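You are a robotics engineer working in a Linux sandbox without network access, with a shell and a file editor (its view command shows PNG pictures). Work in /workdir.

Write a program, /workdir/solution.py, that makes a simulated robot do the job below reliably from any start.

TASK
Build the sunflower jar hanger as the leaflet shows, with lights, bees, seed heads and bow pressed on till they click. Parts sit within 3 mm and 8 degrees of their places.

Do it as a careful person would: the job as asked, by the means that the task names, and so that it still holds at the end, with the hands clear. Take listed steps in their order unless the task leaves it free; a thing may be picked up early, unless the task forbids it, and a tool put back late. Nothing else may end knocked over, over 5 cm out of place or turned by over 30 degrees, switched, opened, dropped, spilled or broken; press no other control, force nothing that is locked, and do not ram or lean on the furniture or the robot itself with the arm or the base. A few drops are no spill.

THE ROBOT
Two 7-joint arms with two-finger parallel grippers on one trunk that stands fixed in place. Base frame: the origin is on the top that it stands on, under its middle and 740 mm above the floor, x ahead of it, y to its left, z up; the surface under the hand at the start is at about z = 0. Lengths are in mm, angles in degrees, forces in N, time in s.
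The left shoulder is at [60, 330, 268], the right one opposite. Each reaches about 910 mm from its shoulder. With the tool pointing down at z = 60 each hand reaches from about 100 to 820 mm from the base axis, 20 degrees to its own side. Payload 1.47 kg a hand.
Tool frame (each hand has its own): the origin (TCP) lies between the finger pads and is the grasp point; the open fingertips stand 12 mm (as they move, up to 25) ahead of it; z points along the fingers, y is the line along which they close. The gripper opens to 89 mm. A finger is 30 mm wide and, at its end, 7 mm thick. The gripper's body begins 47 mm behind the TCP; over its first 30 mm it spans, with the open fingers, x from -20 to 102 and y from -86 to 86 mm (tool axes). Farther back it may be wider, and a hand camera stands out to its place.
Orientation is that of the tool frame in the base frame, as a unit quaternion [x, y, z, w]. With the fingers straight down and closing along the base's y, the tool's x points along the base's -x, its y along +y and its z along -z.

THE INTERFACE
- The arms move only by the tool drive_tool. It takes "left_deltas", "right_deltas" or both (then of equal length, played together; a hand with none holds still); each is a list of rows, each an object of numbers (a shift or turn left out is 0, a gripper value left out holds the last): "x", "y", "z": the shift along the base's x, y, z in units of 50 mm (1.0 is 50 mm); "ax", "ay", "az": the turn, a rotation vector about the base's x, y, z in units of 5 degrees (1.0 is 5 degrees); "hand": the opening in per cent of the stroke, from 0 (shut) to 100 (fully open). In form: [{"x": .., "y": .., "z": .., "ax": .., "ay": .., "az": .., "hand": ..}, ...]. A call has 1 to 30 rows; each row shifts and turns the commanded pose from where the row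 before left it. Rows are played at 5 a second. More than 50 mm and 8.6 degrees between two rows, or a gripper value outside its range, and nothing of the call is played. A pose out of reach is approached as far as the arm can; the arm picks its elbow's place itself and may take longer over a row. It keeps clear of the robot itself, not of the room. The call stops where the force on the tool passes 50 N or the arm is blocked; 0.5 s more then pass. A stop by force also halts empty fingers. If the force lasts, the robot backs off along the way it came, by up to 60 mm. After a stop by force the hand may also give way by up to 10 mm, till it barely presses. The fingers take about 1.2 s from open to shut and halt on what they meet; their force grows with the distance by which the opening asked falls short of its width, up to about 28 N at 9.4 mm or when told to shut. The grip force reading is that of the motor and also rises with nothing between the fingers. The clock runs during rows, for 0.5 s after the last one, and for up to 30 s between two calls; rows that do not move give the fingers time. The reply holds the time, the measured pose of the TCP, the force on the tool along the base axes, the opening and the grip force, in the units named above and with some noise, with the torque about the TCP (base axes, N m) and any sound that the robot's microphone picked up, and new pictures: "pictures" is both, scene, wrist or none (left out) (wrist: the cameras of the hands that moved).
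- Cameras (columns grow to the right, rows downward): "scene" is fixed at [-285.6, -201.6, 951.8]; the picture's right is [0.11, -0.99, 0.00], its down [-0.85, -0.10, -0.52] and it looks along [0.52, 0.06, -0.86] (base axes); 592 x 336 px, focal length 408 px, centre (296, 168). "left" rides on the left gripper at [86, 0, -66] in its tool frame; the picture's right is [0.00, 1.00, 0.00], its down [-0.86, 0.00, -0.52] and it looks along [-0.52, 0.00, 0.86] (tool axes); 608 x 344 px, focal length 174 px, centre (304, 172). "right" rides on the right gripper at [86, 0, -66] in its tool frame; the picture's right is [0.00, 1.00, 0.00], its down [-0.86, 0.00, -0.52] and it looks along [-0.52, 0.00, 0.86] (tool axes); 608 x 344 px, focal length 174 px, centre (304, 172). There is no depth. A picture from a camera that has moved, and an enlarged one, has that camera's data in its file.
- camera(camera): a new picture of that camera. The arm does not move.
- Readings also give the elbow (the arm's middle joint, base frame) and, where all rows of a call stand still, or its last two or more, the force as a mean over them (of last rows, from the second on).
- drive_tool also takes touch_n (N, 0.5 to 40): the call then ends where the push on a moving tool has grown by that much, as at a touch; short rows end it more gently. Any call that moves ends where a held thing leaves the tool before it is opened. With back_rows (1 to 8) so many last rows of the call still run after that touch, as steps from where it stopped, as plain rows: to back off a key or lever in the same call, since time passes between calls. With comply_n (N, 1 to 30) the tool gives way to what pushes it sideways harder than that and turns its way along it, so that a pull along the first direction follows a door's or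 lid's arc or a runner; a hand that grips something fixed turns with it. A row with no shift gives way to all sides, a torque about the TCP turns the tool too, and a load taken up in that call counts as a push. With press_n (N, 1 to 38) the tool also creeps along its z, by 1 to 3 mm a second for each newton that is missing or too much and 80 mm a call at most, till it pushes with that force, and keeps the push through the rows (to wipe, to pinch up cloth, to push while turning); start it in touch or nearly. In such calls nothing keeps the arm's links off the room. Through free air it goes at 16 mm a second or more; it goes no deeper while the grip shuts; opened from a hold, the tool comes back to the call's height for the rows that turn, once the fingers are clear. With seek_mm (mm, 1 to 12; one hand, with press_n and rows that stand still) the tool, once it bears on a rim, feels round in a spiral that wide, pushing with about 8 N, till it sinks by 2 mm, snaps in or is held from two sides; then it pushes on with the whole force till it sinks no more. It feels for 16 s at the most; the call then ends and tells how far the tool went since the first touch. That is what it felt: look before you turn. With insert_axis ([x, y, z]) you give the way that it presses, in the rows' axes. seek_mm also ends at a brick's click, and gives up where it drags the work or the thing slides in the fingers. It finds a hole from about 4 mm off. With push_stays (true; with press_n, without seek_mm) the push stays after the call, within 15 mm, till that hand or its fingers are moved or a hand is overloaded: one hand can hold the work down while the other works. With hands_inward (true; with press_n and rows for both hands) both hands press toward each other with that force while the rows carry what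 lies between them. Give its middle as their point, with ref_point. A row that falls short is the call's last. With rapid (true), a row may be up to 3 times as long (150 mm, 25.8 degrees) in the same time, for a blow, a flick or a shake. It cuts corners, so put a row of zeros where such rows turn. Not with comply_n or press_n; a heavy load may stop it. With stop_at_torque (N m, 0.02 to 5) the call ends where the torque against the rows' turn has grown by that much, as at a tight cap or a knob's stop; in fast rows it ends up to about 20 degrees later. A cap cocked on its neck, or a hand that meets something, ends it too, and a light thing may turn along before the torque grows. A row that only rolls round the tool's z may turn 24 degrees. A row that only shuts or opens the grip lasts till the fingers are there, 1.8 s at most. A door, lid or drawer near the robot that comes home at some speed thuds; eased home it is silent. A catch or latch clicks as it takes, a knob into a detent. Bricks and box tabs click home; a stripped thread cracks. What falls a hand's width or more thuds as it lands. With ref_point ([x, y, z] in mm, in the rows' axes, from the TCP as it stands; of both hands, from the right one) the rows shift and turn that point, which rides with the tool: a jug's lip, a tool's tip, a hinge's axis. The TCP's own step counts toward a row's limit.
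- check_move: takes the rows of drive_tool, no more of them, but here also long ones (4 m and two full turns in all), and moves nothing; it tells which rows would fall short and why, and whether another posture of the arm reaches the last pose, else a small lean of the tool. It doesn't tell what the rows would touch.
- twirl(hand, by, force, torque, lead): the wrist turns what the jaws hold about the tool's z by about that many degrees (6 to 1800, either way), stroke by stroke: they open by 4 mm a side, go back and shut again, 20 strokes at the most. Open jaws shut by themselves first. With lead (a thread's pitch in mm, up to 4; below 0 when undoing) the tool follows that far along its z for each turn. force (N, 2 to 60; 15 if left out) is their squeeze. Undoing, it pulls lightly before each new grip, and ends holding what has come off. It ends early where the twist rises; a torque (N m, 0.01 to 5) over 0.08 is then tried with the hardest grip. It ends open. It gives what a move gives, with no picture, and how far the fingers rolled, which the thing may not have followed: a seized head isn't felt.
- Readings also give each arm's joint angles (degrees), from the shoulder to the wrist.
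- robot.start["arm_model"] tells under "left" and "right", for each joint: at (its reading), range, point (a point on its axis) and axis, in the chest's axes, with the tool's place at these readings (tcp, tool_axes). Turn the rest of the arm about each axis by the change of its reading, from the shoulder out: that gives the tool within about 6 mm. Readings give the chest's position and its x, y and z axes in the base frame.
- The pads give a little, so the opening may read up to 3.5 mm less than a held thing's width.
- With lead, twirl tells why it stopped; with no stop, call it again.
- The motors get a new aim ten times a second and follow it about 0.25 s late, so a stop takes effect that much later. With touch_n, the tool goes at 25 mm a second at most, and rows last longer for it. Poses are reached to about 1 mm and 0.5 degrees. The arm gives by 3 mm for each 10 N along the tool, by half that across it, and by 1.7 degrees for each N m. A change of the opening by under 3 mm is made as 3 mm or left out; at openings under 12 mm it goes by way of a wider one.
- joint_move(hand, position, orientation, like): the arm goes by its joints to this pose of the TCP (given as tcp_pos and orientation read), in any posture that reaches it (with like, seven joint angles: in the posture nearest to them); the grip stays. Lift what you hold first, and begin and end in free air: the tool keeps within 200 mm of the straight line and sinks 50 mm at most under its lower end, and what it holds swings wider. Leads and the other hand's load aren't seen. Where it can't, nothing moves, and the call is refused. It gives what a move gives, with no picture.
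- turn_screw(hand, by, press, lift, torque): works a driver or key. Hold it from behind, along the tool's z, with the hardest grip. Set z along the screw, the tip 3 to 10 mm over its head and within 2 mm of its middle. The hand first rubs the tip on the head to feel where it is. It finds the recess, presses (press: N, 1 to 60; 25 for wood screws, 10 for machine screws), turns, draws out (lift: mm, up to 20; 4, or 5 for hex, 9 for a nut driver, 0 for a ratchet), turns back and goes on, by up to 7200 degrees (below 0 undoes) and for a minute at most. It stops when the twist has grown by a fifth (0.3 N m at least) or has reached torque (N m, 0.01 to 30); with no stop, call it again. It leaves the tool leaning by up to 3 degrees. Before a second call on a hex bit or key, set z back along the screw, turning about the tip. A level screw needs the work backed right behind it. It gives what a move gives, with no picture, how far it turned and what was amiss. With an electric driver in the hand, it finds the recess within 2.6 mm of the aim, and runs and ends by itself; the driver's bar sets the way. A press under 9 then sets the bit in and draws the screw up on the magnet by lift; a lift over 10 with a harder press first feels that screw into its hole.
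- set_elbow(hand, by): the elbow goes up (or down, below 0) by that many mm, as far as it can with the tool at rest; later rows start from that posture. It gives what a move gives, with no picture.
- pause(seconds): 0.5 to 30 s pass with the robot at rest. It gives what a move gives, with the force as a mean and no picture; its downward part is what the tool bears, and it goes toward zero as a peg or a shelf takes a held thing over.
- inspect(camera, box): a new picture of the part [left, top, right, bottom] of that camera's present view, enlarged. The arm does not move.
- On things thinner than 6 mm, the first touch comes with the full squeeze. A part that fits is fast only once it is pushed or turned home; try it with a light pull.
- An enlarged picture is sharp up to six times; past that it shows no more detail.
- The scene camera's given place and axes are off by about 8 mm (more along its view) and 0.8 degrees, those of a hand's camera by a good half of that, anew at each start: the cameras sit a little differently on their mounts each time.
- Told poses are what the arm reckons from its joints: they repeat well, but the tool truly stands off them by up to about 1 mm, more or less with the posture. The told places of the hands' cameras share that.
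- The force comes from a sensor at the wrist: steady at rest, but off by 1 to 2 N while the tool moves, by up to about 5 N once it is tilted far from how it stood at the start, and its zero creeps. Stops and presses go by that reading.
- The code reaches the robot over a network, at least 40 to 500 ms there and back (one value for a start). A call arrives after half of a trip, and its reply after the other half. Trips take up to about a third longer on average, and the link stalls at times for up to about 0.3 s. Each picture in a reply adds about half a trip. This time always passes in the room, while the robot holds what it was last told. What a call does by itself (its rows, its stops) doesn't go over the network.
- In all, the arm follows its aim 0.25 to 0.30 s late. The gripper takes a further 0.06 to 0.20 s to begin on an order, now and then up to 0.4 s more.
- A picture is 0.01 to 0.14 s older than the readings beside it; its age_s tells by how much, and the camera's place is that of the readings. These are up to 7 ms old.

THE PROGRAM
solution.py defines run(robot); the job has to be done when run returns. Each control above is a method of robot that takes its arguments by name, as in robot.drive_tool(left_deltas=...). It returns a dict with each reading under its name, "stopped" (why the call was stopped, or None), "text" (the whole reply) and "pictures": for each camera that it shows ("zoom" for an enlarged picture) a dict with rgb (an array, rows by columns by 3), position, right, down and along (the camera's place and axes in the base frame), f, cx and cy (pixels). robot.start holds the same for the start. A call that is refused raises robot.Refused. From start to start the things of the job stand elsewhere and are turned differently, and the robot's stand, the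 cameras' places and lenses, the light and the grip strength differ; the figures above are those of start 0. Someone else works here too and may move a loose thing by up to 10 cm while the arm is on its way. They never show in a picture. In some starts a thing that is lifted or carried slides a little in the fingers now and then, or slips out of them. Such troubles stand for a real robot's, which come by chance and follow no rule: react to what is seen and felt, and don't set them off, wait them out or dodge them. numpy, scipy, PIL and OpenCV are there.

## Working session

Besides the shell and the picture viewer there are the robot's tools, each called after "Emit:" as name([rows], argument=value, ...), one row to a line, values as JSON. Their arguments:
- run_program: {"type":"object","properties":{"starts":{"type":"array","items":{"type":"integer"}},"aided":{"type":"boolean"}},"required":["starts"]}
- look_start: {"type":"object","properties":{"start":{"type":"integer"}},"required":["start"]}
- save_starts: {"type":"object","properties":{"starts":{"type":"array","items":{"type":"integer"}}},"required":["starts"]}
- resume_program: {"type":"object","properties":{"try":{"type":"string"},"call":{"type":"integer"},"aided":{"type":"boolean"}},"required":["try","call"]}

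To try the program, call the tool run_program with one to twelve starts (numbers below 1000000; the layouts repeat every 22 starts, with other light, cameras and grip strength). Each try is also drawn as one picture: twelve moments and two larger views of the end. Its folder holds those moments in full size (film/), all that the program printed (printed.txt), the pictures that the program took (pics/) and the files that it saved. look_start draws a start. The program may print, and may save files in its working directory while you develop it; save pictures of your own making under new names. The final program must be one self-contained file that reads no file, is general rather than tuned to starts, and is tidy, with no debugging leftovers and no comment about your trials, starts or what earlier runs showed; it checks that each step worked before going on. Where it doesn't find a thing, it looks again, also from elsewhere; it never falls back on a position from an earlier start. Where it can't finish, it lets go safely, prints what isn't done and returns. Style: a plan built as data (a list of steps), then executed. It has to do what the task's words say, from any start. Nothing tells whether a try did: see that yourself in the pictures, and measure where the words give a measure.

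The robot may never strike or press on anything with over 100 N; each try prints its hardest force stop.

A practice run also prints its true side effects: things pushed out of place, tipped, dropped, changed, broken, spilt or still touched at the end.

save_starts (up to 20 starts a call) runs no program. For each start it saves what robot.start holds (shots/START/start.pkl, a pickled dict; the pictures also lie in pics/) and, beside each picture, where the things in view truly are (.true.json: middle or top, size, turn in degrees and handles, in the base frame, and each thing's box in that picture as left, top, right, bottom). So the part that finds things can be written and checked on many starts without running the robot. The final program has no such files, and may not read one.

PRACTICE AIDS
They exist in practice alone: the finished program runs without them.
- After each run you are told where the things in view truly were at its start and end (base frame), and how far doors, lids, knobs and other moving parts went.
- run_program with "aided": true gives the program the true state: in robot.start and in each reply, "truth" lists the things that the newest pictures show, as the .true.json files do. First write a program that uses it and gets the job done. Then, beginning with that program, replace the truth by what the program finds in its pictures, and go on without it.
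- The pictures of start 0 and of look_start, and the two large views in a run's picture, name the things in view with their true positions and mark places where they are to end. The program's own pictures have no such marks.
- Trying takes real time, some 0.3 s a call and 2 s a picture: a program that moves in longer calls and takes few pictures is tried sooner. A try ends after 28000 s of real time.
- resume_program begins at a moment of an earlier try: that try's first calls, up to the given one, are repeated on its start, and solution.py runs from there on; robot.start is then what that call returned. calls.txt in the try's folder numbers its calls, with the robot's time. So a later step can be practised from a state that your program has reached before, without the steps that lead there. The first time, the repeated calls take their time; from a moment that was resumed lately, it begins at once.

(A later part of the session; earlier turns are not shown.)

```bash
cd /workdir; cat dev/src/40_picture.py dev/src/75_scout.py
```

```text
# ---------------------------------------------------------------- pictures

@dataclass
class Picture:
    """A picture with its camera's pose (x right, y down, z along the view)."""
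    rgb: np.ndarray
    camera: np.ndarray
    f: float
    centre: np.ndarray
    hand: str = None
    tool: np.ndarray = None
    opening: float = STROKE
    white: np.ndarray = None
    hidden: np.ndarray = None
    gloom: float = 1.0  # share of the usual light that may be left in the shadows

    def __post_init__(self):
        if self.hidden is None:
            self.hidden = np.zeros(self.rgb.shape[:2], np.uint8)

    @cached_property
    def colours(self):
        """The colours as shares of the table's."""
        return blur(self.rgb, 0.7) / np.float32(self.white)

    def crop(self, points, margin, finest):
        """The part round the points, with no more than finest pixels per mm; None if it shows none of them."""
        pixels = self.project(points)
        ahead = pixels[:, 0] > -1e4
        if not ahead.any():
            return None
        scale = np.median(self.scale(points[ahead]))
        low = np.maximum(pixels[ahead].min(0) - margin * scale - 8, 0).astype(int)
        high = np.minimum(pixels[ahead].max(0) + margin * scale + 8, self.hidden.shape[::-1]).astype(int)
        k = min(finest / scale, 1.0)
        if (high - low).min() * k < 12:
            return None
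        rgb, hidden = (cv2.resize(a[low[1]:high[1], low[0]:high[0]], None, fx=k, fy=k, interpolation=how)
                       for a, how in ((self.rgb, cv2.INTER_AREA), (self.hidden, cv2.INTER_NEAREST)))
        return replace(self, rgb=rgb, hidden=hidden, f=self.f * k, centre=(self.centre - low + 0.5) * k - 0.5)

    def from_above(self, low, high, z=6.0, step=1.0):
        """The same view as a map of the level z between two corners, with step mm to the pixel."""
        eye, size = self.camera[:3, 3], np.int32((np.asarray(high) - low) / step)
        top = replace(self, camera=pose(eye, about(0, 180.0)), f=(eye[2] - z) / step,
                      centre=np.array([eye[0] - low[0], high[1] - eye[1]]) / step)
        source = self.crop(top.at_height(box((0, 0, 0), (*size, 0))[:, :2], z), 1e4, 2 / step) or self
        warp = source.matrix() @ inverse(top.matrix())
        top.rgb, top.hidden = (cv2.warpPerspective(a, warp, size, flags=how | cv2.WARP_INVERSE_MAP, borderValue=1)
                               for a, how in ((source.rgb, cv2.INTER_LINEAR), (source.hidden, cv2.INTER_NEAREST)))
        return top

    def matrix(self):
        """Turns a direction in the base's axes into a pixel."""
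        return np.array([[self.f, 0, self.centre[0]], [0, self.f, self.centre[1]], [0, 0, 1]]) @ self.camera[:3, :3].T

    def project(self, points):
        p = apply(inverse(self.camera), points)
        pixels = self.f * p[..., :2] / np.maximum(p[..., 2:], 1e-3) + self.centre
        return np.where(p[..., 2:] > 5, pixels, -1e4)

    def rays(self, pixels):
        d = (np.asarray(pixels, float) - self.centre) / self.f
        return np.concatenate([d, np.ones(d.shape[:-1] + (1,))], -1) @ self.camera[:3, :3].T

    def at_height(self, pixels, z):
        d, eye = self.rays(pixels), self.camera[:3, 3]
        return eye + d * (z - eye[2]) / np.minimum(d[..., 2:], -1e-3)

    def scale(self, points):
        """Pixels per mm at these points."""
        return self.f / np.maximum(apply(inverse(self.camera), points)[..., 2], 10.0)

    def shows(self, pixels, border=2):
        """Whether the pixels lie in the picture and aren't hidden by the robot."""
        h, w = self.hidden.shape
        u, v = pixels[..., 0], pixels[..., 1]
        inside = (u > border) & (u < w - 1 - border) & (v > border) & (v < h - 1 - border)
        return inside & (self.hidden[np.clip(v, 0, h - 1).astype(int), np.clip(u, 0, w - 1).astype(int)] == 0)

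    def hide(self, points):
        """Mark the outline of a convex body as hiding what lies behind it."""
        p = apply(inverse(self.camera), points)
        if p[:, 2].max() > 20:
            pixels = self.f * p[:, :2] / np.maximum(p[:, 2:], 8.0) + self.centre
            cv2.fillConvexPoly(self.hidden, cv2.convexHull(np.clip(pixels, -2e4, 2e4).astype(np.int32)), 1)

    def hide_fingers(self, margin):
        tip, y = fingertip(self.opening), self.opening / 2
        for s in (-1, 1):
            for x, y0, y1, z0, z1 in ((15, y, y + 7, tip - 40, tip), (9, y, y + 12, tip - 45, tip - 14),
                                      (16, y + 2, y + 20, tip - 56, tip - 38), (17, y + 8, y + 42, -80, tip - 50)):
                self.hide(apply(self.tool, box((-x, min(s * y0, s * y1), z0), (x, max(s * y0, s * y1), z1), margin)))
        self.hide(apply(self.tool, box((-20, -45, -75), (20, 45, -47), margin)))

    def hide_balls(self, balls):
        for ball in balls:
            self.hide(ball[:3] + ball[3] * SPHERE)


def box(low, high, margin=0.0):
    return np.array([[x, y, z] for x in (low[0] - margin, high[0] + margin)
                     for y in (low[1] - margin, high[1] + margin) for z in (low[2] - margin, high[2] + margin)], float)


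SPHERE = unit(np.array([[x, y, z] for x in (-1, 0, 1) for y in (-1, 0, 1) for z in (-1, 0, 1) if x or y or z], float))


def sample(image, pixels):
    """The image's values at these pixels, whatever the shape of their array."""
    grid = np.float32(pixels).reshape(-1, 2)
    padded = np.resize(grid, (len(grid) // 1024 + 1, 1024, 2))
    values = cv2.remap(image, padded, None, cv2.INTER_LINEAR, borderMode=cv2.BORDER_REPLICATE)
    return values.reshape((-1,) + image.shape[2:])[:len(grid)].reshape(pixels.shape[:-1] + image.shape[2:])


def blur(image, sigma):
    return cv2.GaussianBlur(np.float32(image), (0, 0), max(sigma, 0.1))


def smooth(image, sigma):
    """A wide blur, done at a quarter of the size."""
    small = cv2.resize(np.float32(image), None, fx=0.25, fy=0.25, interpolation=cv2.INTER_AREA)
    return cv2.resize(blur(small, sigma / 4), image.shape[1::-1])


def greyish(colours, within):
    """Whether colours, as shares of the table's, may be the table."""
    shade = colours.mean(-1)
    return (norm(colours - shade[..., None]) < within * shade) & (shade > 0.5)


# The leaflet's title and drawings: middle and half size on the sheet, and how dark they are.
LEAFLET_INK = [(-154, 220, 42, 22, .7), (-51, 220, 42, 22, .35), (52, 217, 42, 22, .4), (155, 220, 42, 22, .35),
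               (-154, 128, 42, 22, .35), (-51, 130, 42, 24, .35), (52, 130, 42, 24, .3), (148, 122, 42, 23, .3),
               (-138, 24, 33, 17, .35), (-25, 49, 56, 30, .9), (131, 45, 53, 35, .9), (-12, 289, 188, 9, .5)]


def on_leaflet(u, v):
    lean = np.radians(LEAFLET_LEAN)
    return np.stack([v * np.sin(lean), -u, v * np.cos(lean)], -1)


def find_leaflet(pictures, near=None):
    """The pose of the leaflet's foot, found by the pattern of its drawings, or None."""
    middle = apply(flat(550, -100) if near is None else near, on_leaflet(0.0, 150.0))

    def matcher(step):
        u, v = np.meshgrid(np.arange(-208.0, 209, 2), np.arange(4.0, 303, 2))
        ink = sum(dark * ((np.abs(u - a) < w) & (np.abs(v - b) < h)) for a, b, w, h, dark in LEAFLET_INK)
        pick = np.s_[step // 4::step // 2, step // 4::step // 2]
        ink, points = blur(ink, step / 4)[pick].ravel(), on_leaflet(u[pick], v[pick]).reshape(-1, 3)
        shades = []
        for p in pictures:
            red, sigma = np.log(p.rgb[..., 0] + 30.0), step / 2.5 * p.f / norm(middle - p.camera[:3, 3])
            shades.append(np.clip(blur(red, 6 * sigma + 8) - blur(red, sigma), -0.3, 0.4))

        def score(places):
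            T = np.array([flat(x, y, 0, yaw) for x, y, yaw in places])
            total = 0
            for p, shade in zip(pictures, shades):
                pixels = p.project(apply(T, points))
                seen = p.shows(pixels)
                count = np.maximum(seen.sum(1, keepdims=True), 1)
                a, b = [(x - (x * seen).sum(1, keepdims=True) / count) * seen for x in (sample(shade, pixels), ink)]
                match = (a * b).sum(1) / (np.maximum(norm(a), 0.04 * np.sqrt(count[:, 0])) * norm(b) + 1e-6)
                total = total + np.maximum(match, 0) ** 2 * seen.mean(1)
            return total
        return score

    if near is None:
        places = np.array([[*turned(np.array([ahead, aside]), yaw), yaw]
                           for yaw in range(-75, 76, 8) for ahead in range(200, 760, 20) for aside in range(-620, 621, 22)])
        scores = np.concatenate(list(map(matcher(24), np.array_split(places, 20))))
        guesses = places[np.argsort(-scores)[:12]]
    else:
        guesses = np.array([[*near[:2, 3], yaw_of(near)]])
    fine = matcher(8)
    fits = [minimize(lambda x: -fine([x])[0], guess, method="Nelder-Mead",
                     options=dict(initial_simplex=guess + np.diag([12, 12, 4, 0])[:, :3], xatol=0.3, fatol=1e-3))
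            for guess in guesses]
    best = min(fits, key=lambda found: found.fun)
    return flat(best.x[0], best.x[1], 0, best.x[2]) if best.fun < -0.3 else near
class Scout(Mover):
    """Knows where things are, and looks for them."""

    def __init__(self, robot):
        super().__init__(robot)
        self.board, self.things, self.clutter = None, [], np.zeros((0, 3))
        self.done, self.views = [], []
        self.fallen = {}  # the kinds that may lie any way up, and where such a part was last
        self.cells = self.doubt = self.seen = None

    @property
    def fitted(self):
        return [Thing(step.kind, self.board.pose @ step.seat) for step in self.done]

    def obstacles(self, without):
        """Points on all but these things; the board and whatever bears them count as a little lower than they are."""
        clouds = [self.clutter + [0, 0, 6]]
        for thing in [self.board, *self.fitted, *self.things] if self.board else []:
            if thing not in without:
                bears = thing is self.board or any(thing.bears(other) for other in without)
                clouds.append(thing.cloud - 3 * bears * UP)
        return np.vstack(clouds)

    def get_bearings(self):
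        """Find the leaflet and the board, turning the hands if need be, and calibrate both cameras."""
        pictures = [self.picture(data, name) for name, data in self.robot.start["pictures"].items()]
        for turn in (40, -80, None):
            self.leaflet = find_leaflet(pictures)
            poses, share = max((rough_boards(p) for p in pictures), key=lambda found: found[1])
            if self.leaflet is not None and share > 0.15:
                break
            if turn is None:
                raise Trouble("the leaflet and the board can't be found")
            for hand in HANDS:
                self.shift(hand, [0, 0, 30, 0, 0, turn], touch_n=10)
                pictures.append(self.look(hand))
        self.board = Thing(BOARD, poses[0])
        views = [view for hand in sorted(HANDS, key=lambda hand: -norm(SHOULDER[hand] - self.board.middle))
                 for view in self.calibrate(hand)]
        self.leaflet = find_leaflet(views, self.leaflet)
        self.lay_out_cells()

    def calibrate(self, hand):
        """Find how the camera sits on its mount, from views of the board from several sides; returns these."""
        wholes, views, yaws = [], [], list(range(0, 360, 20))
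        for along, slopes in ((0, (25, 10, 40)), (100, (10, 25)), (-100, (35, 20)), (0, (5, 20))) * 2:
            aim = apply(self.board.pose, [along, 0, BOARD_TOP])
            try:
                if len(views) == 4 or not (self.view(hand, aim, 240, slopes, yaws or AROUND)
                                           or self.view(hand, aim, 280, (10, 30, 45))):
                    continue
            except Trouble:
                continue
            wholes.append(self.look(hand))
            if not views:
                self.find_board(wholes[0])
            views.append(self.enlarge(wholes[-1], self.board.points, 8, 4, 2))
            yaws = [yaw for yaw in yaws if abs(wrap(yaw - yaw_of(self.tool(hand)) - 180)) > 55]
        start = self.board.pose

        def place(x, picture):
            return picture.camera @ inverse(twist(x[:6])) @ inverse(picture.camera) @ start @ flat(*x[6:])

        x, found = fit(views, BOARD.shape, place, [5, 5, 5, 0.6, 0.6, 0.6, 20, 20, 0.02, 5], (12, 6, 3, 1.5, 0.7, 0.7))
        if found < 0.6 * BOARD.clear:
            raise Trouble(f"the {hand} camera can't be calibrated on the board")
        self.mount_error[hand], self.board.pose = twist(x[:6]), start @ flat(*x[6:])
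        self.calibrated.add(hand)
        return [replace(whole, camera=whole.camera @ self.mount_error[hand]) for whole in wholes]

    def find_board(self, whole):
        """Look for the board all over the picture."""
        guesses = [refine([whole], Thing(BOARD, T), [10, 10, 5, 1, 1, 4], (12, 6, 3, 1.5))
                   for T in [*rough_boards(whole)[0], self.board.pose]]
        self.board.pose = levelled(max(guesses, key=lambda guess: guess[1])[0].pose)

    def sight_board(self, whole, near, covered=()):
        """Measure the board anew, most closely round a point."""
        whole = replace(whole, hidden=whole.hidden.copy())
        for thing in [*self.fitted, *self.things, *covered]:
            whole.hide(thing.points)
        pictures, before = [whole, self.enlarge(whole, near[None], 70, 3)], self.board.pose
        for reaches in ((3, 1.5, 0.7), (6, 3, 1.5, 0.7)):
            board, quality = refine(pictures, Thing(BOARD, levelled(self.board.pose)), [3, 3, 1, 0.1, 0.1, 1], reaches)
            if quality > FAIR:
                self.board.pose = board.pose
                return
            self.find_board(whole)
        self.board.pose = before
        raise Trouble("the board can't be made out")

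    def on_table(self, points, past_foot=-3):
        """Whether the points lie over the table, and no farther than that behind the leaflet's foot."""
        x, y, _ = np.moveaxis(apply(inverse(self.leaflet), points), -1, 0)
        behind = (x > past_foot) & (np.abs(y) < LEAFLET_SIZE[0] / 2 + 5)
        return (x > TABLE[0][0] + 10) & (x < TABLE[0][1] - 10) & (np.abs(y) < TABLE[1][1] - 10) & ~behind

    def lay_out_cells(self):
        """Points all over the table, and how likely each is to hold something unknown that the hands can reach."""
        (x0, x1), (y0, y1) = TABLE
        self.cells = apply(self.leaflet, level(np.mgrid[x0:x1 + 30:30, y0:y1 + 30:30].reshape(2, -1).T, 0))
        reach = np.min([norm(self.cells[:, :2] - SHOULDER[hand][:2]) for hand in HANDS], 0)
        taken = (norm(self.cells[:, None] - FIXED_BALLS[:, :3]) < FIXED_BALLS[:, 3] + 10).any(1)
        self.doubt = (self.on_table(self.cells) & ~taken) * np.clip((900 - reach) / 150, 0, 1)
        self.seen = np.zeros(len(self.cells), bool)

    def take_stock(self, whole, middle, radius, tiles=1, slant=2.0, covered=()):
        """Bring what is known up to date, within that radius of the middle."""
        def of_interest(points):
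            rays = points - whole.camera[:3, 3]
            return (self.on_table(points, 30) & (norm(rays[..., :2]) < -slant * rays[..., 2])
                    & (norm(points[..., :2] - middle[:2]) < radius))

        whole = replace(whole, hidden=whole.hidden.copy())
        half, length = LEAFLET_SIZE[0] / 2 + 4, LEAFLET_SIZE[1] + 4
        sheet = apply(self.leaflet, on_leaflet(np.tile([-half, half], 3), np.repeat([11, 45, length], 2)))
        whole.hide(sheet[2:])  # a part may lie in front of the leaflet's lowest strip
        for thing in covered:
            whole.hide(apply(thing.pose, box(thing.kind.shape.points.min(0), thing.kind.shape.points.max(0), 2)))
        area = level(np.mgrid[-radius:radius:25j, -radius:radius:25j].reshape(2, -1).T + middle[:2], 6)
        area = area[of_interest(area) & whole.shows(whole.project(area))]
        if not len(area):
            return
        picture = self.enlarge(whole, area, radius / 12, 4, tiles)
        top = Map(picture, area[:, :2].min(0) - radius / 12, area[:, :2].max(0) + radius / 12, 1.0, of_interest, self.fallen)
        top.ignore(sheet[:4])
        kept = [thing for thing in self.things if top.sees(thing.cloud).mean() < 0.7]
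        found, unknown = top.things([self.board, *self.fitted, *kept], [thing for thing in self.things if thing not in kept])
        whole.hide_balls(FIXED_BALLS + [0, 0, 0, 12])
        unknown = unknown[whole.shows(whole.project(unknown))]
        self.fallen.update({thing.kind: thing.middle for thing in self.things if thing.kind in self.fallen and thing not in kept
                            and all(norm(thing.middle - other.middle) > 30 for other in found)})
        self.things = kept + [thing for thing in found if all(
            other.kind is not thing.kind or norm(other.middle - thing.middle) > 10 for other in self.fitted)]
        self.clutter = np.vstack([self.clutter[~top.sees(self.clutter)], unknown])
        for thing in self.things:
            self.clutter = self.clutter[cKDTree(thing.cloud[:, :2]).query(self.clutter[:, :2])[0] > 8]
        seen = top.sees(self.cells + [0, 0, 6])
        whole_cell = np.all([top.sees(self.cells + [x, y, 6]) for x in (-20, 20) for y in (-20, 20)], 0)
        self.seen |= seen
        self.doubt *= np.where(whole_cell, 0.04, np.where(seen, 0.4, 1.0))
        if len(unknown):
            self.suspect(unknown[::10], 25, 0.5)

    def suspect(self, points, spread, doubt):
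        """Note that something unknown may lie round these points."""
        distance = cKDTree(np.reshape(points, (-1, 3))[:, :2]).query(self.cells[:, :2])[0]
        self.doubt = np.maximum(self.doubt, doubt * np.exp(-(distance / spread) ** 2) * (self.doubt > 0))

    def lose(self, kind, place, spread):
        """Note that a part of that kind lies somewhere round that place, any way up."""
        self.fallen[kind] = place * [1, 1, 0]
        self.suspect(place, spread, 3)

    def survey(self, target=None):
        """Look at the target, or where something unknown is likeliest, from another side than before."""
        if target is None:
            want = self.doubt / (1 + (norm(self.cells - self.board.middle) / 500) ** 2)
            target = self.cells[np.argmax(np.exp(-(norm(self.cells[:, None] - self.cells) / 170) ** 2) @ want * want ** 0.3)]
        self.doubt *= 1 - 0.6 * np.exp(-(norm(self.cells - target) / 60) ** 2)
        before = [yaw for place, yaw in self.views if norm(place - target) < 130][-3:]
        yaws = [yaw for yaw in AROUND if all(abs(wrap(yaw - other)) > 40 for other in before)]
        for height, some in ((370, yaws), (260, yaws), (370, AROUND)):
            for hand in sorted(HANDS, key=lambda hand: abs(norm(SHOULDER[hand] - target) - 450) + 150 * (hand in self.parked)):
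                if self.view(hand, target, height, (0, 15, 30, 45), some):
                    self.views.append((target, yaw_of(self.tool(hand)) + 180))
                    whole = self.look(hand)
                    if norm(target - self.board.middle) < 200:
                        with suppress(Trouble):
                            self.sight_board(whole, self.board.middle)
                    return self.take_stock(whole, target, 1.2 * height, 4, 1.25)
```

```bash
cd /workdir; cat dev/src/80_planner.py
```

```text
# ---------------------------------------------------------------- planning how to move a part

SWEEP = 90.0  # how far the fingertips go to push a thing out of a tight spot
SLANT = 1.4  # how far a leaning hand is drawn back as it rises, where the room over a thing is taken
EASES = (0.0, 0.6, 1.3)  # shares of the safety margins that are given up in turn where there is little room


@dataclass(eq=False)
class Step:
    name: str
    kind: Kind
    seat: np.ndarray  # the part's place on the board
    entry: float  # how far over its seat it first meets the board's pin or hole
    clicks: bool = False


@dataclass(eq=False)
class Transfer:
    """One pick and place."""
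    thing: Thing
    hand: str
    hold: Hold
    tool: np.ndarray  # in the thing's frame
    opening: float
    posture: np.ndarray  # in which the hand stands over the thing
    cost: float
    slant: float = 0.0  # of the way down to the thing
    spot: np.ndarray = None  # the pose in which the thing is set down, unless it goes to its seat
    troubles: int = 0


def can_set_down(tools):
    """Whether the tools, given over a level surface, point down and keep the hand off it."""
    balls = hand_balls(20)[1]
    return ((tools[:, 2, 2] < -0.25) & ((apply(tools, balls[:, :3])[..., 2] - balls[:, 3]).min(1) > 4)
            & (apply(tools, box((-15, 0, 20), (15, 0, 25)))[..., 2].min(1) > -3))


def hanging(way):
    """The pose of a held thing when the fingers point straight down, and it or they reach the table."""
    T = pose(R=downward(0)) @ inverse(way.tool)
    return raised(T, max(-apply(T, way.thing.kind.shape.points)[:, 2].min(), 27))


def sweeps(thing, way):
    """Poses in which the shut fingertips stand behind the thing, to push it along that way; and how poor each push is."""
    pads, points, side = hand_balls(0)[0], thing.points, np.cross(UP, way)
    slopes = (0, 25, -25, 45, -45, 52, -52)
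    leans = [about(0, a) @ about(1, b) for a in slopes for b in slopes if abs(a * b) < 45 * 45]
    heading = np.degrees(np.arctan2(way[1], way[0]))
    offsets = np.array([aside * side + (thing.foot[2] + up) * UP for aside in range(-12, 13, 3) for up in (1.8, 6)])
    tools, costs = [], []
    for R in (about(2, heading + yaw) @ lean @ downward(0) for yaw in (0, 90, 180, 270) for lean in leans):
        balls = pads[:, :3] @ R.T
        bottom = (balls[:, 2] - pads[:, 3]).min()
        back = (points @ way).min() - (balls[balls[:, 2] < bottom + 16] @ way).max() - 12
        places = offsets + back * way + (thing.middle - balls[balls[:, 2] < bottom + 8].mean(0)) @ side * side - bottom * UP
        miss = (norm(np.cross(places[:, None] + balls - thing.middle, way)) - pads[:, 3]).min(1)
        near = miss < 0.33 * min(np.ptp(points @ side), np.ptp(points[:, 2]))
        tools += [pose(place, R) for place in places[near]]
        costs += list(2.5 * np.maximum(miss[near] + 2, 0) + norm(offsets[near]) / 4)
    return np.array(tools), np.array(costs)


def tipping(thing, tool):
    """The pose just over the table from which a thing, gripped so and let go, falls upright or onto its side; and its cost."""
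    shape, on_back = thing.kind.shape, thing.rest[2, 2] < -0.5
    by_its_side = on_back and len(thing.kind.rests) > 2
    tools = np.array([pose(R=downward(0, tilt)) for tilt in range(-72, 55, 2)])
    poses = tools @ inverse(tool)
    pads, rest = ((apply(tools, balls[:, :3])[..., 2] - balls[:, 3]).min(1) for balls in hand_balls(40))
    lowest = apply(poses, shape.points)[..., 2].min(1)
    drop = np.maximum(lowest - np.minimum(pads - 2.5, rest - 8), 2)
    lean = np.degrees(np.arccos(np.clip(poses[:, 2, 2], -1, 1)))
    balance = np.degrees(np.arctan2((shape.points @ np.cross(tool[:3, 1], UP)).max(), shape.height / 2))
    costs = np.where(lean < balance - (4 if on_back else 25), lean / 10,
                     np.where(by_its_side & (np.abs(lean - 90) < 1.5), 12, np.inf)) + np.where(drop < 13, drop / 2, np.inf)
    k = np.argmin(costs)
    return flat(z=drop[k] - lowest[k]) @ poses[k], costs[k]


class Planner(Scout):
    """Chooses the part, the hand and the grip, and where to set a part down in between."""

    def costs(self, space, poses, tools, per_degree=1 / 15, slant=0.0):
        """What it takes to grip a thing in each pose (rows) at each tool pose (columns), and the postures over it."""
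        tools = np.asarray(poses)[:, None] @ tools
        costs, postures = space.reach(tools, self.joints(space.hand), slant=slant)
        return costs + per_degree * lean_of(tools), postures

    def grips(self, thing, without=()):
        """The ways in which the hands can take the thing where it lies, the easiest first."""
        if any(thing.bears(other) for other in self.things if other not in without):
            return []
        ways = []
        for hand in HANDS:
            for hold in (hold for hold in thing.kind.holds if hold.rest[2, :3] @ thing.pose[2, :3] > 0.3):
                tools = hold.tools(self.ease > 0)
                for spare, slant, penalty in [(12, 0, 0.0), (7, 0, 1.5)] + [(9, SLANT, 1.0)] * (self.ease > 0):
                    space = self.space_for(hand, hold.width + spare, (thing, *without))
                    extra = penalty + hold.cost + 0.4 * (hand in self.parked)
                    costs, postures = (a[0] for a in self.costs(space, [thing.pose], tools, slant=slant))
                    ways += [Transfer(thing, hand, hold, tool, hold.width + spare, q, cost + extra, slant)
                             for tool, q, cost in zip(tools, postures, costs) if np.isfinite(cost)]
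                    tools = tools[np.isinf(costs)]
                    if not len(tools):
                        break
        return sorted(ways, key=lambda way: way.cost)

    def seat_costs(self, step, hand, tools, without):
        """What it takes to bring the part to its seat with each of these grips."""
        space = self.space_for(hand, step.kind.holds[0].width + 8, without)
        return self.costs(space, step.kind.alike(self.board.pose @ step.seat), tools)[0].min(0)

    def spots(self, thing):
        """Free places on the table, those with room round them and on the way to the board first."""
        taken = np.vstack([self.obstacles((thing,))[::4], self.cells[~self.seen | (self.doubt == 0) | (self.doubt > 1)]])
        room = cKDTree(taken[:, :2]).query(self.cells[:, :2])[0] - max(thing.kind.shape.radius, 20)
        cost = (norm(self.cells - thing.middle) + norm(self.cells - self.board.middle)) / 300 + np.maximum(70 - room, 0) / 15
        chosen = []
        for k in np.argsort(cost + 0.3 * RANDOM.random(len(cost))):
            if room[k] > 15 and len(chosen) < 30 and all(norm(self.cells[k] - other) > 55 for other, _ in chosen):
                chosen.append((self.cells[k], cost[k]))
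        return chosen

    def grips_to_seat(self, step, thing):
        """For each hand the best few grips in which it can bring the thing to its seat: (room, tools, costs)."""
        hold, onward = thing.kind.holds[0], []
        tools = hold.tools(self.ease > 0)
        for hand in HANDS:
            costs = self.seat_costs(step, hand, tools, (thing,))
            best = np.argsort(costs)[:min(4, np.isfinite(costs).sum())]
            onward += [(self.space_for(hand, hold.width + 12, (thing,)), tools[best], costs[best])] * (len(best) > 0)
        return onward

    def grips_to_right(self, thing):
        """For each hand the grips in which it can stand the lying thing up or tip it over: (room, tools, costs)."""
        onward = []
        for hold in (hold for hold in thing.kind.holds if hold.rest is thing.rest):
            tools = hold.tools()[can_set_down(hold.tools()) | np.isfinite([tipping(thing, tool)[1] for tool in hold.tools()])]
            onward += [(self.space_for(hand, hold.width + 12, (thing,)), tools, lean_of(thing.rest @ tools) / 15)
                       for hand in HANDS if len(tools)]
        return onward

    def by_way_of_table(self, ways, rest, onward=None):
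        """The best of these ways to set their thing down in that rest, where one of the onward grips can take it."""
        ways = [way for way in ways if can_set_down(rest @ way.tool[None])[0]]
        ways = [way for hand in HANDS for way in [way for way in ways if way.hand == hand][:4]]
        if not ways or onward == []:
            return None
        thing, found = ways[0].thing, []
        spaces = [self.space_for(way.hand, way.hold.width + 12, (thing,)) for way in ways]
        for spot, spot_cost in self.spots(thing):
            poses = np.array([flat(*spot, yaw) @ rest for yaw in AROUND])
            after = 0.0 if onward is None else np.min(
                [(self.costs(space, poses, tools)[0] + costs).min(1) for space, tools, costs in onward], 0)
            if np.isinf(np.min(after)):
                continue
            totals = np.array([way.cost + spot_cost + after + self.costs(space, poses, way.tool[None], 1 / 40)[0][:, 0]
                               for way, space in zip(ways, spaces)])
            k, turn = np.unravel_index(np.argmin(totals), totals.shape)
            if np.isfinite(totals[k, turn]):
                found.append(replace(ways[k], cost=totals[k, turn], spot=poses[turn]))
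            if len(found) == 4:
                break
        return min(found, key=lambda way: way.cost, default=None)

    def aside(self, ways):
        """The best of these ways to put their thing out of the way: upright, else as it lay, else as it hangs."""
        rests = [UPRIGHT, ways[0].hold.rest, hanging(ways[0])] if ways else []
        return next(filter(None, (self.by_way_of_table(ways, rest) for rest in rests)), None)

    def tip_over(self, ways):
        """The best of these ways to turn their thing, which lies on its back or side, toward upright."""
        options = sorted(((way, *tipping(way.thing, way.tool)) for way in ways), key=lambda option: option[0].cost + 2 * option[2])
        return next(filter(None, (self.by_way_of_table([way], T) for way, T, cost in options[:4] if np.isfinite(cost))), None)

    def straight_to_seat(self, step, ways):
        """The best of these ways that goes on to the seat in the same grip, or None."""
        found = []
        for hand in HANDS:
            some = [way for way in ways if way.hand == hand and way.hold is step.kind.holds[0]]
            costs = self.seat_costs(step, hand, np.array([way.tool for way in some]), (some[0].thing,)) if some else ()
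            found += [replace(way, cost=way.cost + cost) for way, cost in zip(some, costs) if np.isfinite(cost)]
        return min(found, key=lambda way: way.cost, default=None)

    def transfers(self, step):
        """Transfers that bring a part for that step nearer to its seat, the best sort first; None where there is none."""
        near_seat = cKDTree(Thing(step.kind, self.board.pose @ step.seat).cloud[:, :2])
        in_the_way = [thing for thing in self.things if near_seat.query(thing.cloud[:, :2])[0].min() < 3]
        for other in in_the_way:
            if other.kind is not step.kind:
                yield self.aside(self.grips(other))
        parts = ([thing for thing in in_the_way if thing.kind is step.kind]
                 or [thing for thing in self.things if thing.kind is step.kind])
        free = sorted(filter(None, map(self.grips, parts)), key=lambda ways: ways[0].cost)
        yield min(filter(None, (self.straight_to_seat(step, ways) for ways in free)), key=lambda way: way.cost, default=None)
        for ways in free:
            yield self.by_way_of_table(ways, UPRIGHT, self.grips_to_seat(step, ways[0].thing))
        for ways in (ways for ways in free if ways[0].hold.rest is not UPRIGHT):
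            yield self.by_way_of_table(ways, UPRIGHT) or self.tip_over(ways)
            yield self.by_way_of_table(ways, ways[0].hold.rest, self.grips_to_right(ways[0].thing))
        for thing in (thing for thing in parts if all(ways[0].thing is not thing for ways in free)):
            for other in sorted(self.things, key=lambda other: norm(other.middle - thing.middle))[1:4]:
                if self.grips(thing, (other,)):
                    yield self.aside(self.grips(other))

    def plan(self, step):
        """The next transfer for that step, with full margins if that can be; None if there is none."""
        for self.ease in (0.0, 0.3, 1.0):
            for transfer in filter(None, self.transfers(step)):
                return transfer
        self.ease = 0.0

    def ways_out(self, thing):
        """Directions in which the thing can slide away, and how tight it is where each one leads."""
        others = self.obstacles((thing,))
        others = cKDTree(others[others[:, 2] > thing.foot[2] + 2, :2])
        for way in level(oval(1, count=24), 0):
            path = thing.cloud + np.linspace(0, SWEEP - 15, 6)[:, None, None] * way
            beside = others.query(path[..., :2], distance_upper_bound=60)[0].min(1)
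            room = np.minimum(self.space(HANDS[0]).from_room(path, 0), gap_between(path, np.zeros(1), FIXED_BALLS[:, :3], FIXED_BALLS[:, 3]))
            if beside[2:].min() > 2 and room.min() > min(room[0], 0) - 2 and self.on_table(thing.middle + 2 * SWEEP * way):
                yield way, norm(path[-1, 0] - self.board.middle) / 40 - min(beside[-1], room[-1], 50) / 8

    def plan_sweep(self, thing):
        """How to push a thing out of a tight spot: hand, pose, posture over it and shift; or None."""
        self.ease, options = EASES[-1], []
        for way, tightness in self.ways_out(thing):
            tools, poor = sweeps(thing, way)
            for hand in HANDS:
                through = self.space_for(hand, 0, (thing,))
                room = np.min([through.hand_gap(pose(far * way) @ tools) for far in np.linspace(0, SWEEP, 7)], 0)
                free = np.flatnonzero(room > 0)
                if len(free):
                    costs, postures = (a[0] for a in self.costs(self.space_for(hand, 0), [np.eye(4)], tools[free], slant=SLANT))
                    costs += poor[free] + 0.8 * np.maximum(6 - room[free], 0) + tightness + RANDOM.random(len(free))
                    options.append((costs.min(), hand, tools[free[np.argmin(costs)]], postures[np.argmin(costs)], SWEEP * way))
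        best = min(options, key=lambda option: option[0], default=[np.inf])
        return best[1:] if np.isfinite(best[0]) else None

    def crampedness(self, step, shift):
        """How hard the step's seat is to get at, with the board shifted so far; 0 if there is room enough."""
        step = replace(step, seat=inverse(self.board.pose) @ pose(shift) @ self.board.pose @ step.seat)
        cost = min(self.seat_costs(step, hand, step.kind.holds[0].tools(), (self.board,)).min() for hand in HANDS)
        return np.clip(cost - 2.5, 0, 10)

    def plan_slide(self, steps):
        """The shift of the board that gives most room at these seats without its running into anything."""
        others = cKDTree(self.obstacles((self.board,))[:, :2])
        outline = self.board.cloud[::5]

        def cost(shift):
            room = others.query(outline[:, :2] + shift[:2])[0].min() if others.n else np.inf
            return (sum(self.crampedness(step, shift) for step in steps) + norm(shift) / 30 + max(20 - room, 0) / 5
                    + 10 * (~self.on_table(outline + 1.3 * shift)).any())

        return min([np.zeros(3), *level(oval(20, count=12), 0), *level(oval(33, count=12), 0)], key=cost)

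    def plan_press(self, step, hand):
        """How to set the shut fingertips, or their lower edge, on the seated part: hand, pose and posture over it."""
        top = apply(self.board.pose @ step.seat, [0, 0, step.kind.shape.height])
        tools = np.array([pose(top, downward(yaw_of(self.tool(hand)) + yaw, tilt)) @ flat(-13.5 * np.sign(tilt), 0, -fingertip(0))
                          for yaw in AROUND for tilt in (0, 8, -8, 15, -15, 22, -22, 30, -30)])
        for self.ease in EASES:
            options = [(cost + 2 * (arm != hand) + lean_of(tool) / 3, arm, tool, q) for arm in HANDS
                       for cost, q, tool in zip(*self.space_for(arm, 0).reach(tools, self.joints(arm), 45), tools)
                       if np.isfinite(cost)]
            if options:
                return min(options, key=lambda option: option[0])[1:]
        raise Trouble(f"no hand can press on the {step.kind.name}")
```

```bash
cd /workdir; cat dev/src/90_worker.py dev/src/95_run.py
```

```text
# ---------------------------------------------------------------- doing the work

class Worker(Planner):
    """Picks the parts up, fits them and checks each step."""

    def __init__(self, robot):
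        super().__init__(robot)
        self.held = None  # the transfer that is under way
        self.inserted_by = None  # the hand that has just put a part on its seat

    def load(self, hand):
        if self.held and self.held.hand == hand:
            cloud = self.held.thing.kind.shape.cloud
            cloud = cloud[np.unique(np.round(cloud / 12), axis=0, return_index=True)[1]]
            return np.c_[apply(inverse(self.held.tool), cloud), np.full(len(cloud), 5.0)]

    def open_wide(self, hand, width):
        """Open the fingers so that the camera sees past them, as far as there is room."""
        for opening in (max(width + 20, 64), width + 20):
            if self.space_for(hand, opening).hand_gap(self.tool(hand)[None])[0] > 0:
                return self.grip(hand, opening)

    def lower(self, hand, goal, force, step=1.5, beyond=2.0):
        """Go straight down till something is touched; returns how high the tool then stands over the goal."""
        self.shift(hand, [0, 0, goal[2, 3] - beyond - self.tool(hand)[2, 3]], step=step, touch_n=force, rest=2)
        return self.tool(hand)[2, 3] - goal[2, 3]

    def close_on(self, transfer, goal):
        """Go down round the thing to that pose of the tool, and shut the fingers on it."""
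        hand, name = transfer.hand, transfer.thing.kind.name
        self.grip(hand, transfer.opening)
        self.move(hand, raised(goal, 22, transfer.slant), rest=2)
        self.move(hand, raised(goal, 5, transfer.slant), step=8, touch_n=4, rest=2)
        stopped = self.move(hand, goal, step=2, touch_n=4, rest=1)
        if apart(self.tool(hand), goal)[0] > 2.5:
            self.refused[hand].append(self.joints(hand))
            raise Trouble(f"the fingers can't get down beside the {name}")
        if stopped:
            self.shift(hand, [0, 0, 1])
        if not transfer.hold.suits(self.grip(hand, 0)):
            self.refused[hand].append(self.joints(hand))
            self.grip(hand, transfer.opening)
            raise Trouble(f"the fingers didn't close on the {name}")

    def slide_board(self, transfer, shift):
        """Draw the board over the table by its large post."""
        hand = transfer.hand
        self.travel(hand, transfer.posture, STROKE)
        self.sight_board(self.look(hand), self.board.middle)
        self.close_on(transfer, self.board.pose @ transfer.tool)
        before = self.tool(hand)
        self.shift(hand, shift, step=3, touch_n=14, rest=2)
        self.board.pose = levelled(self.tool(hand) @ inverse(before) @ self.board.pose)
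        self.grip(hand, transfer.opening)
        self.shift(hand, [0, 0, HOVER], step=15)
        self.grip(hand, STROKE)
        whole = self.look(hand)
        self.sight_board(whole, self.board.middle)
        self.take_stock(whole, self.board.middle, 260, 2)

    def make_room(self, steps):
        """Draw the board a little away from the robot, if that is in the way at one of the seats."""
        cramped, goal = [step for step in steps if self.crampedness(step, np.zeros(3))], None
        for _ in range(3 * bool(cramped)):
            try:
                if goal is None:
                    self.survey(self.board.middle)
                    self.survey(self.board.middle)
                    goal = self.board.middle + self.plan_slide(cramped)
                shift, ways = (goal - self.board.middle) * [1, 1, 0], self.grips(self.board)
                if ways and norm(shift) > 8:
                    self.slide_board(ways[0], shift)
            except MISHAPS as trouble:
                print(f"board: {trouble}")
                self.recover(trouble)

    def pick(self, transfer):
        """Take a last look at the thing from close by, then grip and lift it."""
        hand, hold, name = transfer.hand, transfer.hold, transfer.thing.kind.name
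        self.travel(hand, transfer.posture, transfer.opening)
        self.open_wide(hand, hold.width)
        expected = transfer.thing
        self.take_stock(self.look(hand), expected.middle, expected.kind.shape.radius + 55)
        planned = expected.pose @ transfer.tool
        options = [(thing, T) for thing in self.things if thing.kind is expected.kind and thing is not expected
                   for T in thing.kind.alike(thing.pose) if np.all(np.less(apart(T @ transfer.tool, planned), 20))]
        if not options:
            self.things = [thing for thing in self.things if thing is not expected]
            if not any(thing.kind is expected.kind and norm(thing.middle - expected.middle) < 40 for thing in self.things):
                self.suspect(expected.middle, 90, 1.5)
                self.refused[hand].append(transfer.posture)
            raise Trouble(f"the {name} isn't where it was")
        thing, T = min(options, key=lambda option: sum(apart(option[1] @ transfer.tool, planned)))
        goal = T @ transfer.tool
        way_down = np.array([raised(goal, by, transfer.slant) for by in (0, 10, 20, 35)])
        if (any(thing.bears(other) for other in self.things)
                or self.space_for(hand, transfer.opening, (thing,)).hand_gap(way_down).min() < -0.8):
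            raise Trouble(f"there is no room for the fingers round the {name}")
        self.close_on(transfer, goal)
        self.things.remove(thing)
        self.held = replace(transfer, thing=thing, tool=inverse(T) @ self.tool(hand))
        self.held.tool[:3, 3] -= self.held.tool[:3, 1] * ((self.held.tool[:3, 3] - transfer.tool[:3, 3]) @ self.held.tool[:3, 1])
        if self.board.bears(thing) and self.shift(hand, [0, 0, 32], step=4, touch_n=4):
            self.move(hand, goal, step=4, touch_n=10)
            self.release(8)
            self.refused[hand].append(transfer.posture)
            self.suspect(thing.middle, 60, 2)
            raise Trouble(f"the {name} is caught on the board")
        self.move(hand, raised(goal, HOVER, transfer.slant), step=15)

    def sweep(self, thing):
        """Push a thing that no hand can take toward open table, if there is a way to."""
        plan = self.plan_sweep(thing)
        if plan:
            hand, tool, q, shift = plan
            self.travel(hand, q, 0)
            self.move(hand, raised(tool, 25, SLANT), touch_n=6, rest=2)
            if not self.move(hand, tool, step=3, touch_n=4, rest=1):
                self.shift(hand, shift, step=4, touch_n=6)
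            self.refused[hand].append(self.joints(hand))
            self.move(hand, raised(self.tool(hand), HOVER, SLANT), step=15, touch_n=8)
            self.things.remove(thing)
            self.lose(thing.kind, thing.middle + shift / 2, 70)

    def in_hand(self):
        """The held part, where it is taken to be."""
        held = self.held
        if self.opening(held.hand) < held.hold.width - 7 - held.hold.yields:
            raise Dropped(f"the {held.thing.kind.name} is no longer in the fingers")
        return Thing(held.thing.kind, self.tool(held.hand) @ inverse(held.tool))

    def sight_held(self, whole):
        """Measure how the part sits in the fingers; returns it."""
        held, tool, guess = self.held, self.tool(self.held.hand), self.in_hand()
        picture = replace(self.enlarge(whole, guess.points, 10), gloom=0.3)
        thing, quality = refine([picture], guess, [2, 2, 1, 2, 2, 2], (3, 1.5, 0.7))
        if quality < GOOD + 0.1:
            slid = [Thing(guess.kind, tool @ twist([x, 0, z, 0, pitch, 0]) @ inverse(held.tool))
                    for x, z in ((0, 0), (-6, 0), (6, 0), (0, 5)) for pitch in (0, -12, 12)]
            thing, quality = max([(thing, quality + 0.1)] + [
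                refine([picture], start, [4, 4, 4, 6, 6, 4], (5, 3, 1.5, 0.7)) for start in slid], key=lambda found: found[1])
        if quality < FAIR:
            raise Trouble(f"the {guess.kind.name} can't be made out in the fingers")
        if thing.kind in self.fallen:
            thing = right_way_up(picture, thing)
        held.tool = inverse(thing.pose) @ tool
        return thing

    def carry(self, poses):
        """Bring the held part over the easiest of these poses; returns its number."""
        held = self.held
        for self.ease in EASES:
            space = self.space_for(held.hand, held.hold.width + 8)
            costs, postures = self.costs(space, raised(np.array(poses), 2 * self.ease), held.tool[None])
            if np.isfinite(costs.min()):
                self.travel(held.hand, postures[np.argmin(costs), 0])
                return np.argmin(costs)
        raise Trouble(f"the {held.thing.kind.name} can't be brought to its place in this grip")

    def release(self, *spares):
        held = self.held
        self.held = None
        for spare in spares:
            self.grip(held.hand, held.hold.width + spare)
        self.shift(held.hand, [0, 0, HOVER], step=15)

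    def set_down(self):
        """Put the held part on its free spot of the table."""
        held, hand = self.held, self.held.hand
        self.carry([held.spot])
        whole = self.look(hand)
        thing, placed = self.in_hand(), Thing(held.thing.kind, held.spot)
        self.take_stock(whole, placed.middle, 120, covered=[thing])
        goal = held.spot @ held.tool
        if (cKDTree(self.obstacles(())[:, :2]).query(placed.cloud[:, :2])[0].min() < 8
                or self.space_for(hand, held.hold.width + 12).hand_gap(raised(goal, 2)[None])[0] < -0.8):
            raise Trouble(f"the spot for the {thing.kind.name} isn't free")
        self.move(hand, raised(goal, 7), step=10, touch_n=5, rest=1)
        too_high = all(self.lower(hand, goal, force, 1.2, 3) > 3 for force in (2, 4))
        if too_high and held.troubles < 2:
            raise Trouble(f"the {thing.kind.name} can't be set down")
        self.release(9, 12)
        if np.allclose(placed.pose[2], placed.rest[2]) and not too_high:
            self.things.append(placed)
        else:
            self.lose(thing.kind, placed.middle, 70)

    def feel_in(self, step, hand, goal, width):
        """Lower the held part to the tool's goal, feeling round if it bears on a rim; returns whether it went in."""
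        for height in (6, 2.5):
            self.move(hand, raised(goal, step.entry + height), step=4, rest=2)
        left, inside = self.lower(hand, goal, 4), min(step.entry - 2.2, 3.5)
        if left > step.entry + 3:
            self.refused[hand].append(self.joints(hand))
            self.suspect(goal[:3, 3], 60, 2)
            raise Trouble(f"something is in the way of the {step.kind.name}")
        if left > inside:
            self.shift(hand, [], rest=2, press_n=5, seek_mm=width, insert_axis=[0, 0, -1])
            x, y, left = self.tool(hand)[:3, 3] - goal[:3, 3]
            if left < inside:
                self.board.pose = flat(x, y) @ self.board.pose
        return left < inside

    def insert(self, step):
        """Put the held part onto its pin or into its hole, and let go once it is there."""
        held, hand = self.held, self.held.hand
        seats = step.kind.alike(step.seat)
        seat = seats[self.carry(self.board.pose @ seats)]
        self.clicked = went_in = False
        for width in (2.5, 2.5, 4, 4):
            goal = self.board.pose @ seat @ held.tool
            self.move(hand, raised(goal, step.entry + 12), step=15, touch_n=8)
            whole, before = self.look(hand, goal[:3, 3]), self.in_hand()
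            thing = self.sight_held(whole)
            self.sight_board(whole, apply(self.board.pose, seat[:3, 3]), [thing])
            goal = self.board.pose @ seat @ held.tool
            if np.any(np.greater(apart(self.tool(hand), raised(goal, step.entry + 12)), (25, 10))):
                raise Trouble(f"the {step.kind.name} or the board has shifted")
            sure = went_in and np.all(np.less(off_seat(thing, before.pose), (1.5, 4)))  # it went in without sliding
            went_in = self.feel_in(step, hand, goal, width)
            if went_in and (self.clicked or sure or self.sits(step, self.in_hand(), self.look(hand, goal[:3, 3]), 4)):
                self.inserted_by = hand
                return self.release(8)
            self.shift(hand, [0, 0, goal[2, 3] + step.entry + 6 - self.tool(hand)[2, 3]], step=8)
        held.troubles += 1
        raise Trouble(f"the {step.kind.name} won't go on")

    def sits(self, step, guess, whole, within):
        """Whether the picture shows the part, taken to be at the guess, within that distance of its seat."""
        picture = replace(self.enlarge(whole, guess.points, 12), gloom=0.4)
        thing, quality = refine([picture], guess, [2, 2, 1, 2, 2, 4], (4, 2, 1, 0.7), BOARD_TOP - guess.pose[2, 3])
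        return quality > FAIR and np.all(np.less(off_seat(thing, self.board.pose @ step.seat), (within, 7)))

    def press(self, step, hand):
        """Push the part home with the shut fingertips, harder and harder till it clicks; returns the hand that did so."""
        hand, goal, q = self.plan_press(step, hand)
        if np.abs(q - self.joints(hand)).max() > 20:
            self.travel(hand, q, 0)
        self.grip(hand, 0)
        self.move(hand, raised(goal, 8), step=15, touch_n=8, rest=3)
        idle = self.force(hand)
        loads = (10, 20, 29, 37, 43, 46, 48) if self.lower(hand, goal, 3, 1.2, 4) < 5 else ()
        touch, pushed = self.tool(hand)[:3, 3], np.zeros(3)
        for load in loads:
            push = (give(hand, self.joints(hand)) @ (self.force(hand) - idle - load * UP)
                    + (touch - self.tool(hand)[:3, 3]) * [1, 1, 0])
            if self.clicked or self.shift(hand, push, rest=3):
                break
            pushed += push
        self.shift(hand, -pushed, step=5)
        if not self.clicked:
            self.refused[hand].append(self.joints(hand))
        self.shift(hand, [0, 0, HOVER - 10], step=15)
        return hand

    def check(self, step, hand):
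        """Look at the board, from other sides if need be; returns whether the part sits on it as it should."""
        self.open_wide(hand, step.kind.holds[0].width)
        for turn in (0, 120, 120):
            seated = Thing(step.kind, self.board.pose @ step.seat)
            yaws = yaw_of(self.tool(hand)) + 180 + turn + np.array([-60, -30, 0, 30, 60])
            if turn and not self.view(hand, seated.middle, 190, (15, 30, 45), yaws):
                continue
            whole = self.look(hand, seated.middle)
            with suppress(Trouble):
                self.sight_board(whole, seated.middle, [seated])
            if self.sits(step, Thing(step.kind, self.board.pose @ step.seat), whole, 2.5):
                return True
        return False

    def secure(self, step):
        """Press the inserted part home if it clicks, and make sure that it sits."""
        for _ in range(3 * step.clicks):
            if not self.clicked:
                self.inserted_by = self.press(step, self.inserted_by)
        sits = self.check(step, self.inserted_by) or self.clicked
        self.inserted_by = None
        if not sits:
            self.suspect(apply(self.board.pose, step.seat[:3, 3]), 60, 2)
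            raise Trouble(f"the {step.kind.name} doesn't sit right")
        if step.clicks and not self.clicked:
            print(f"{step.name}: it sits in its place, but no click was heard")
        self.done.append(step)

    def next_transfer(self, step):
        """Plan the next transfer; till there is one, look round and push parts out of tight spots."""
        if self.doubt.max() > 1:
            self.survey()
        for attempt in range(14):
            transfer = self.plan(step)
            if transfer:
                return transfer
            stuck = [thing for thing in self.things if thing.kind is step.kind]
            if stuck and attempt > 1:
                self.sweep(stuck[attempt % len(stuck)])
            self.survey(self.fallen.get(step.kind) if attempt % 2 else None)
        raise Missing(f"no {step.kind.name} can be found that a hand can take")

    def advance(self, step):
        """Do the next thing that the step needs."""
        if self.held and self.held.troubles > (self.held.spot is None):
            self.held = self.aside([self.held]) or self.held
        if self.inserted_by:
            self.secure(step)
        elif not self.held:
            self.pick(self.next_transfer(step))
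        elif self.held.spot is None:
            self.insert(step)
        else:
            self.set_down()

    def recover(self, trouble):
        """Get the hands clear after trouble, and note where a lost part may lie."""
        if self.held and isinstance(trouble, Dropped):
            self.lose(self.held.thing.kind, self.tool(self.held.hand)[:3, 3], 120)
            self.held = None
            self.call("pause", seconds=2)
        if self.held:
            self.held.troubles += 1
            self.refused[self.held.hand].append(self.joints(self.held.hand))
        for hand in HANDS:
            with suppress(Trouble):
                self.rise(hand)

    def carry_out(self, step):
        """Do one step of the plan, trying again after trouble."""
        troubles = 0
        for _ in range(70):
            if step in self.done or troubles > 20:
                break
            try:
                self.advance(step)
            except MISHAPS as trouble:
                print(f"{step.name}: {trouble}")
                troubles += 7 if isinstance(trouble, Missing) else 1
                self.recover(trouble)
        if step not in self.done:
            raise Trouble(f"the {step.name} can't be fitted")

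    def look_over(self):
        """Look at the finished work; a step whose part has come loose again counts as not done."""
        self.fallen.update({step.kind: self.board.middle for step in self.done if not step.clicks})
        self.survey(self.board.middle)
        for step in [step for step in self.done if any(thing.kind is step.kind for thing in self.things)]:
            if not any(self.check(step, hand) for hand in HANDS):
                print(f"{step.name}: it has come loose")
                self.done.remove(step)

    def stand_clear(self):
        """Put down what is still held, and take the hands away from the work."""
        with suppress(*MISHAPS):
            if self.held:
                self.held = self.aside([self.held]) or self.held
                if self.held.spot is not None:
                    self.set_down()
        with suppress(Trouble):
            if self.held:
                self.lower(self.held.hand, np.eye(4), 4, 10)
                self.release(12)
        for hand in HANDS if self.leaflet is not None else ():
            with suppress(*MISHAPS):
                self.rise(hand)
                self.park(hand)


def off_seat(thing, seat):
    """How far, and by what angle, a thing lies from its seat."""
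    if not thing.kind.turns:
        return norm(thing.pose[:3, 3] - seat[:3, 3]), lean_of(inverse(seat) @ thing.pose)
    distances, angles = apart(thing.kind.alike(seat), thing.pose)
    return distances[0], angles.min()
# ---------------------------------------------------------------- the job, in the leaflet's order

PLAN = [
    *(Step(f"leaf {n}", LEAF, flat(x, y, BOARD_TOP, yaw), 8.8) for n, (x, y, yaw) in enumerate(LEAF_PLACES, 1)),
    Step("welcome plate", PLATE, flat(-82, -52, BOARD_TOP), 8.7),
    Step("raffia band", BAND, flat(-139, 0, BOARD_TOP), 17),
    *(Step(f"bee {n}", BEE, flat(*at, BOARD_TOP), 5.3, True) for n, at in enumerate(BEE_PINS, 1)),
    *(Step(f"light {n}", LIGHT, flat(*at, 4), 8, True) for n, at in enumerate(LIGHT_HOLES, 1)),
    *(Step(f"{size} orange ring", RINGS[size, "orange"], flat(*at, 22), 31) for size, at in POSTS.items()),
    *(Step(f"{size} yellow ring", RINGS[size, "yellow"], flat(*at, 34, 180 / 14), 19) for size, at in POSTS.items()),
    *(Step(HEADS[size].name, HEADS[size], flat(*at, 46), 7, True) for size, at in POSTS.items()),
    Step("bow", BOW, flat(*BAND_PINS[0], 23), 6, True),
]


def run(robot):
    worker = Worker(robot)
    try:
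        worker.get_bearings()
        worker.make_room(PLAN)
        for step in PLAN:
            worker.carry_out(step)
        worker.look_over()
        for step in PLAN:
            worker.carry_out(step)
    except MISHAPS as trouble:
        print(f"Stopped: {trouble}.")
    worker.stand_clear()
    missing = [step.name for step in PLAN if step not in worker.done]
    print("Not done: " + ", ".join(missing) if missing else "The jar hanger is built.")
```

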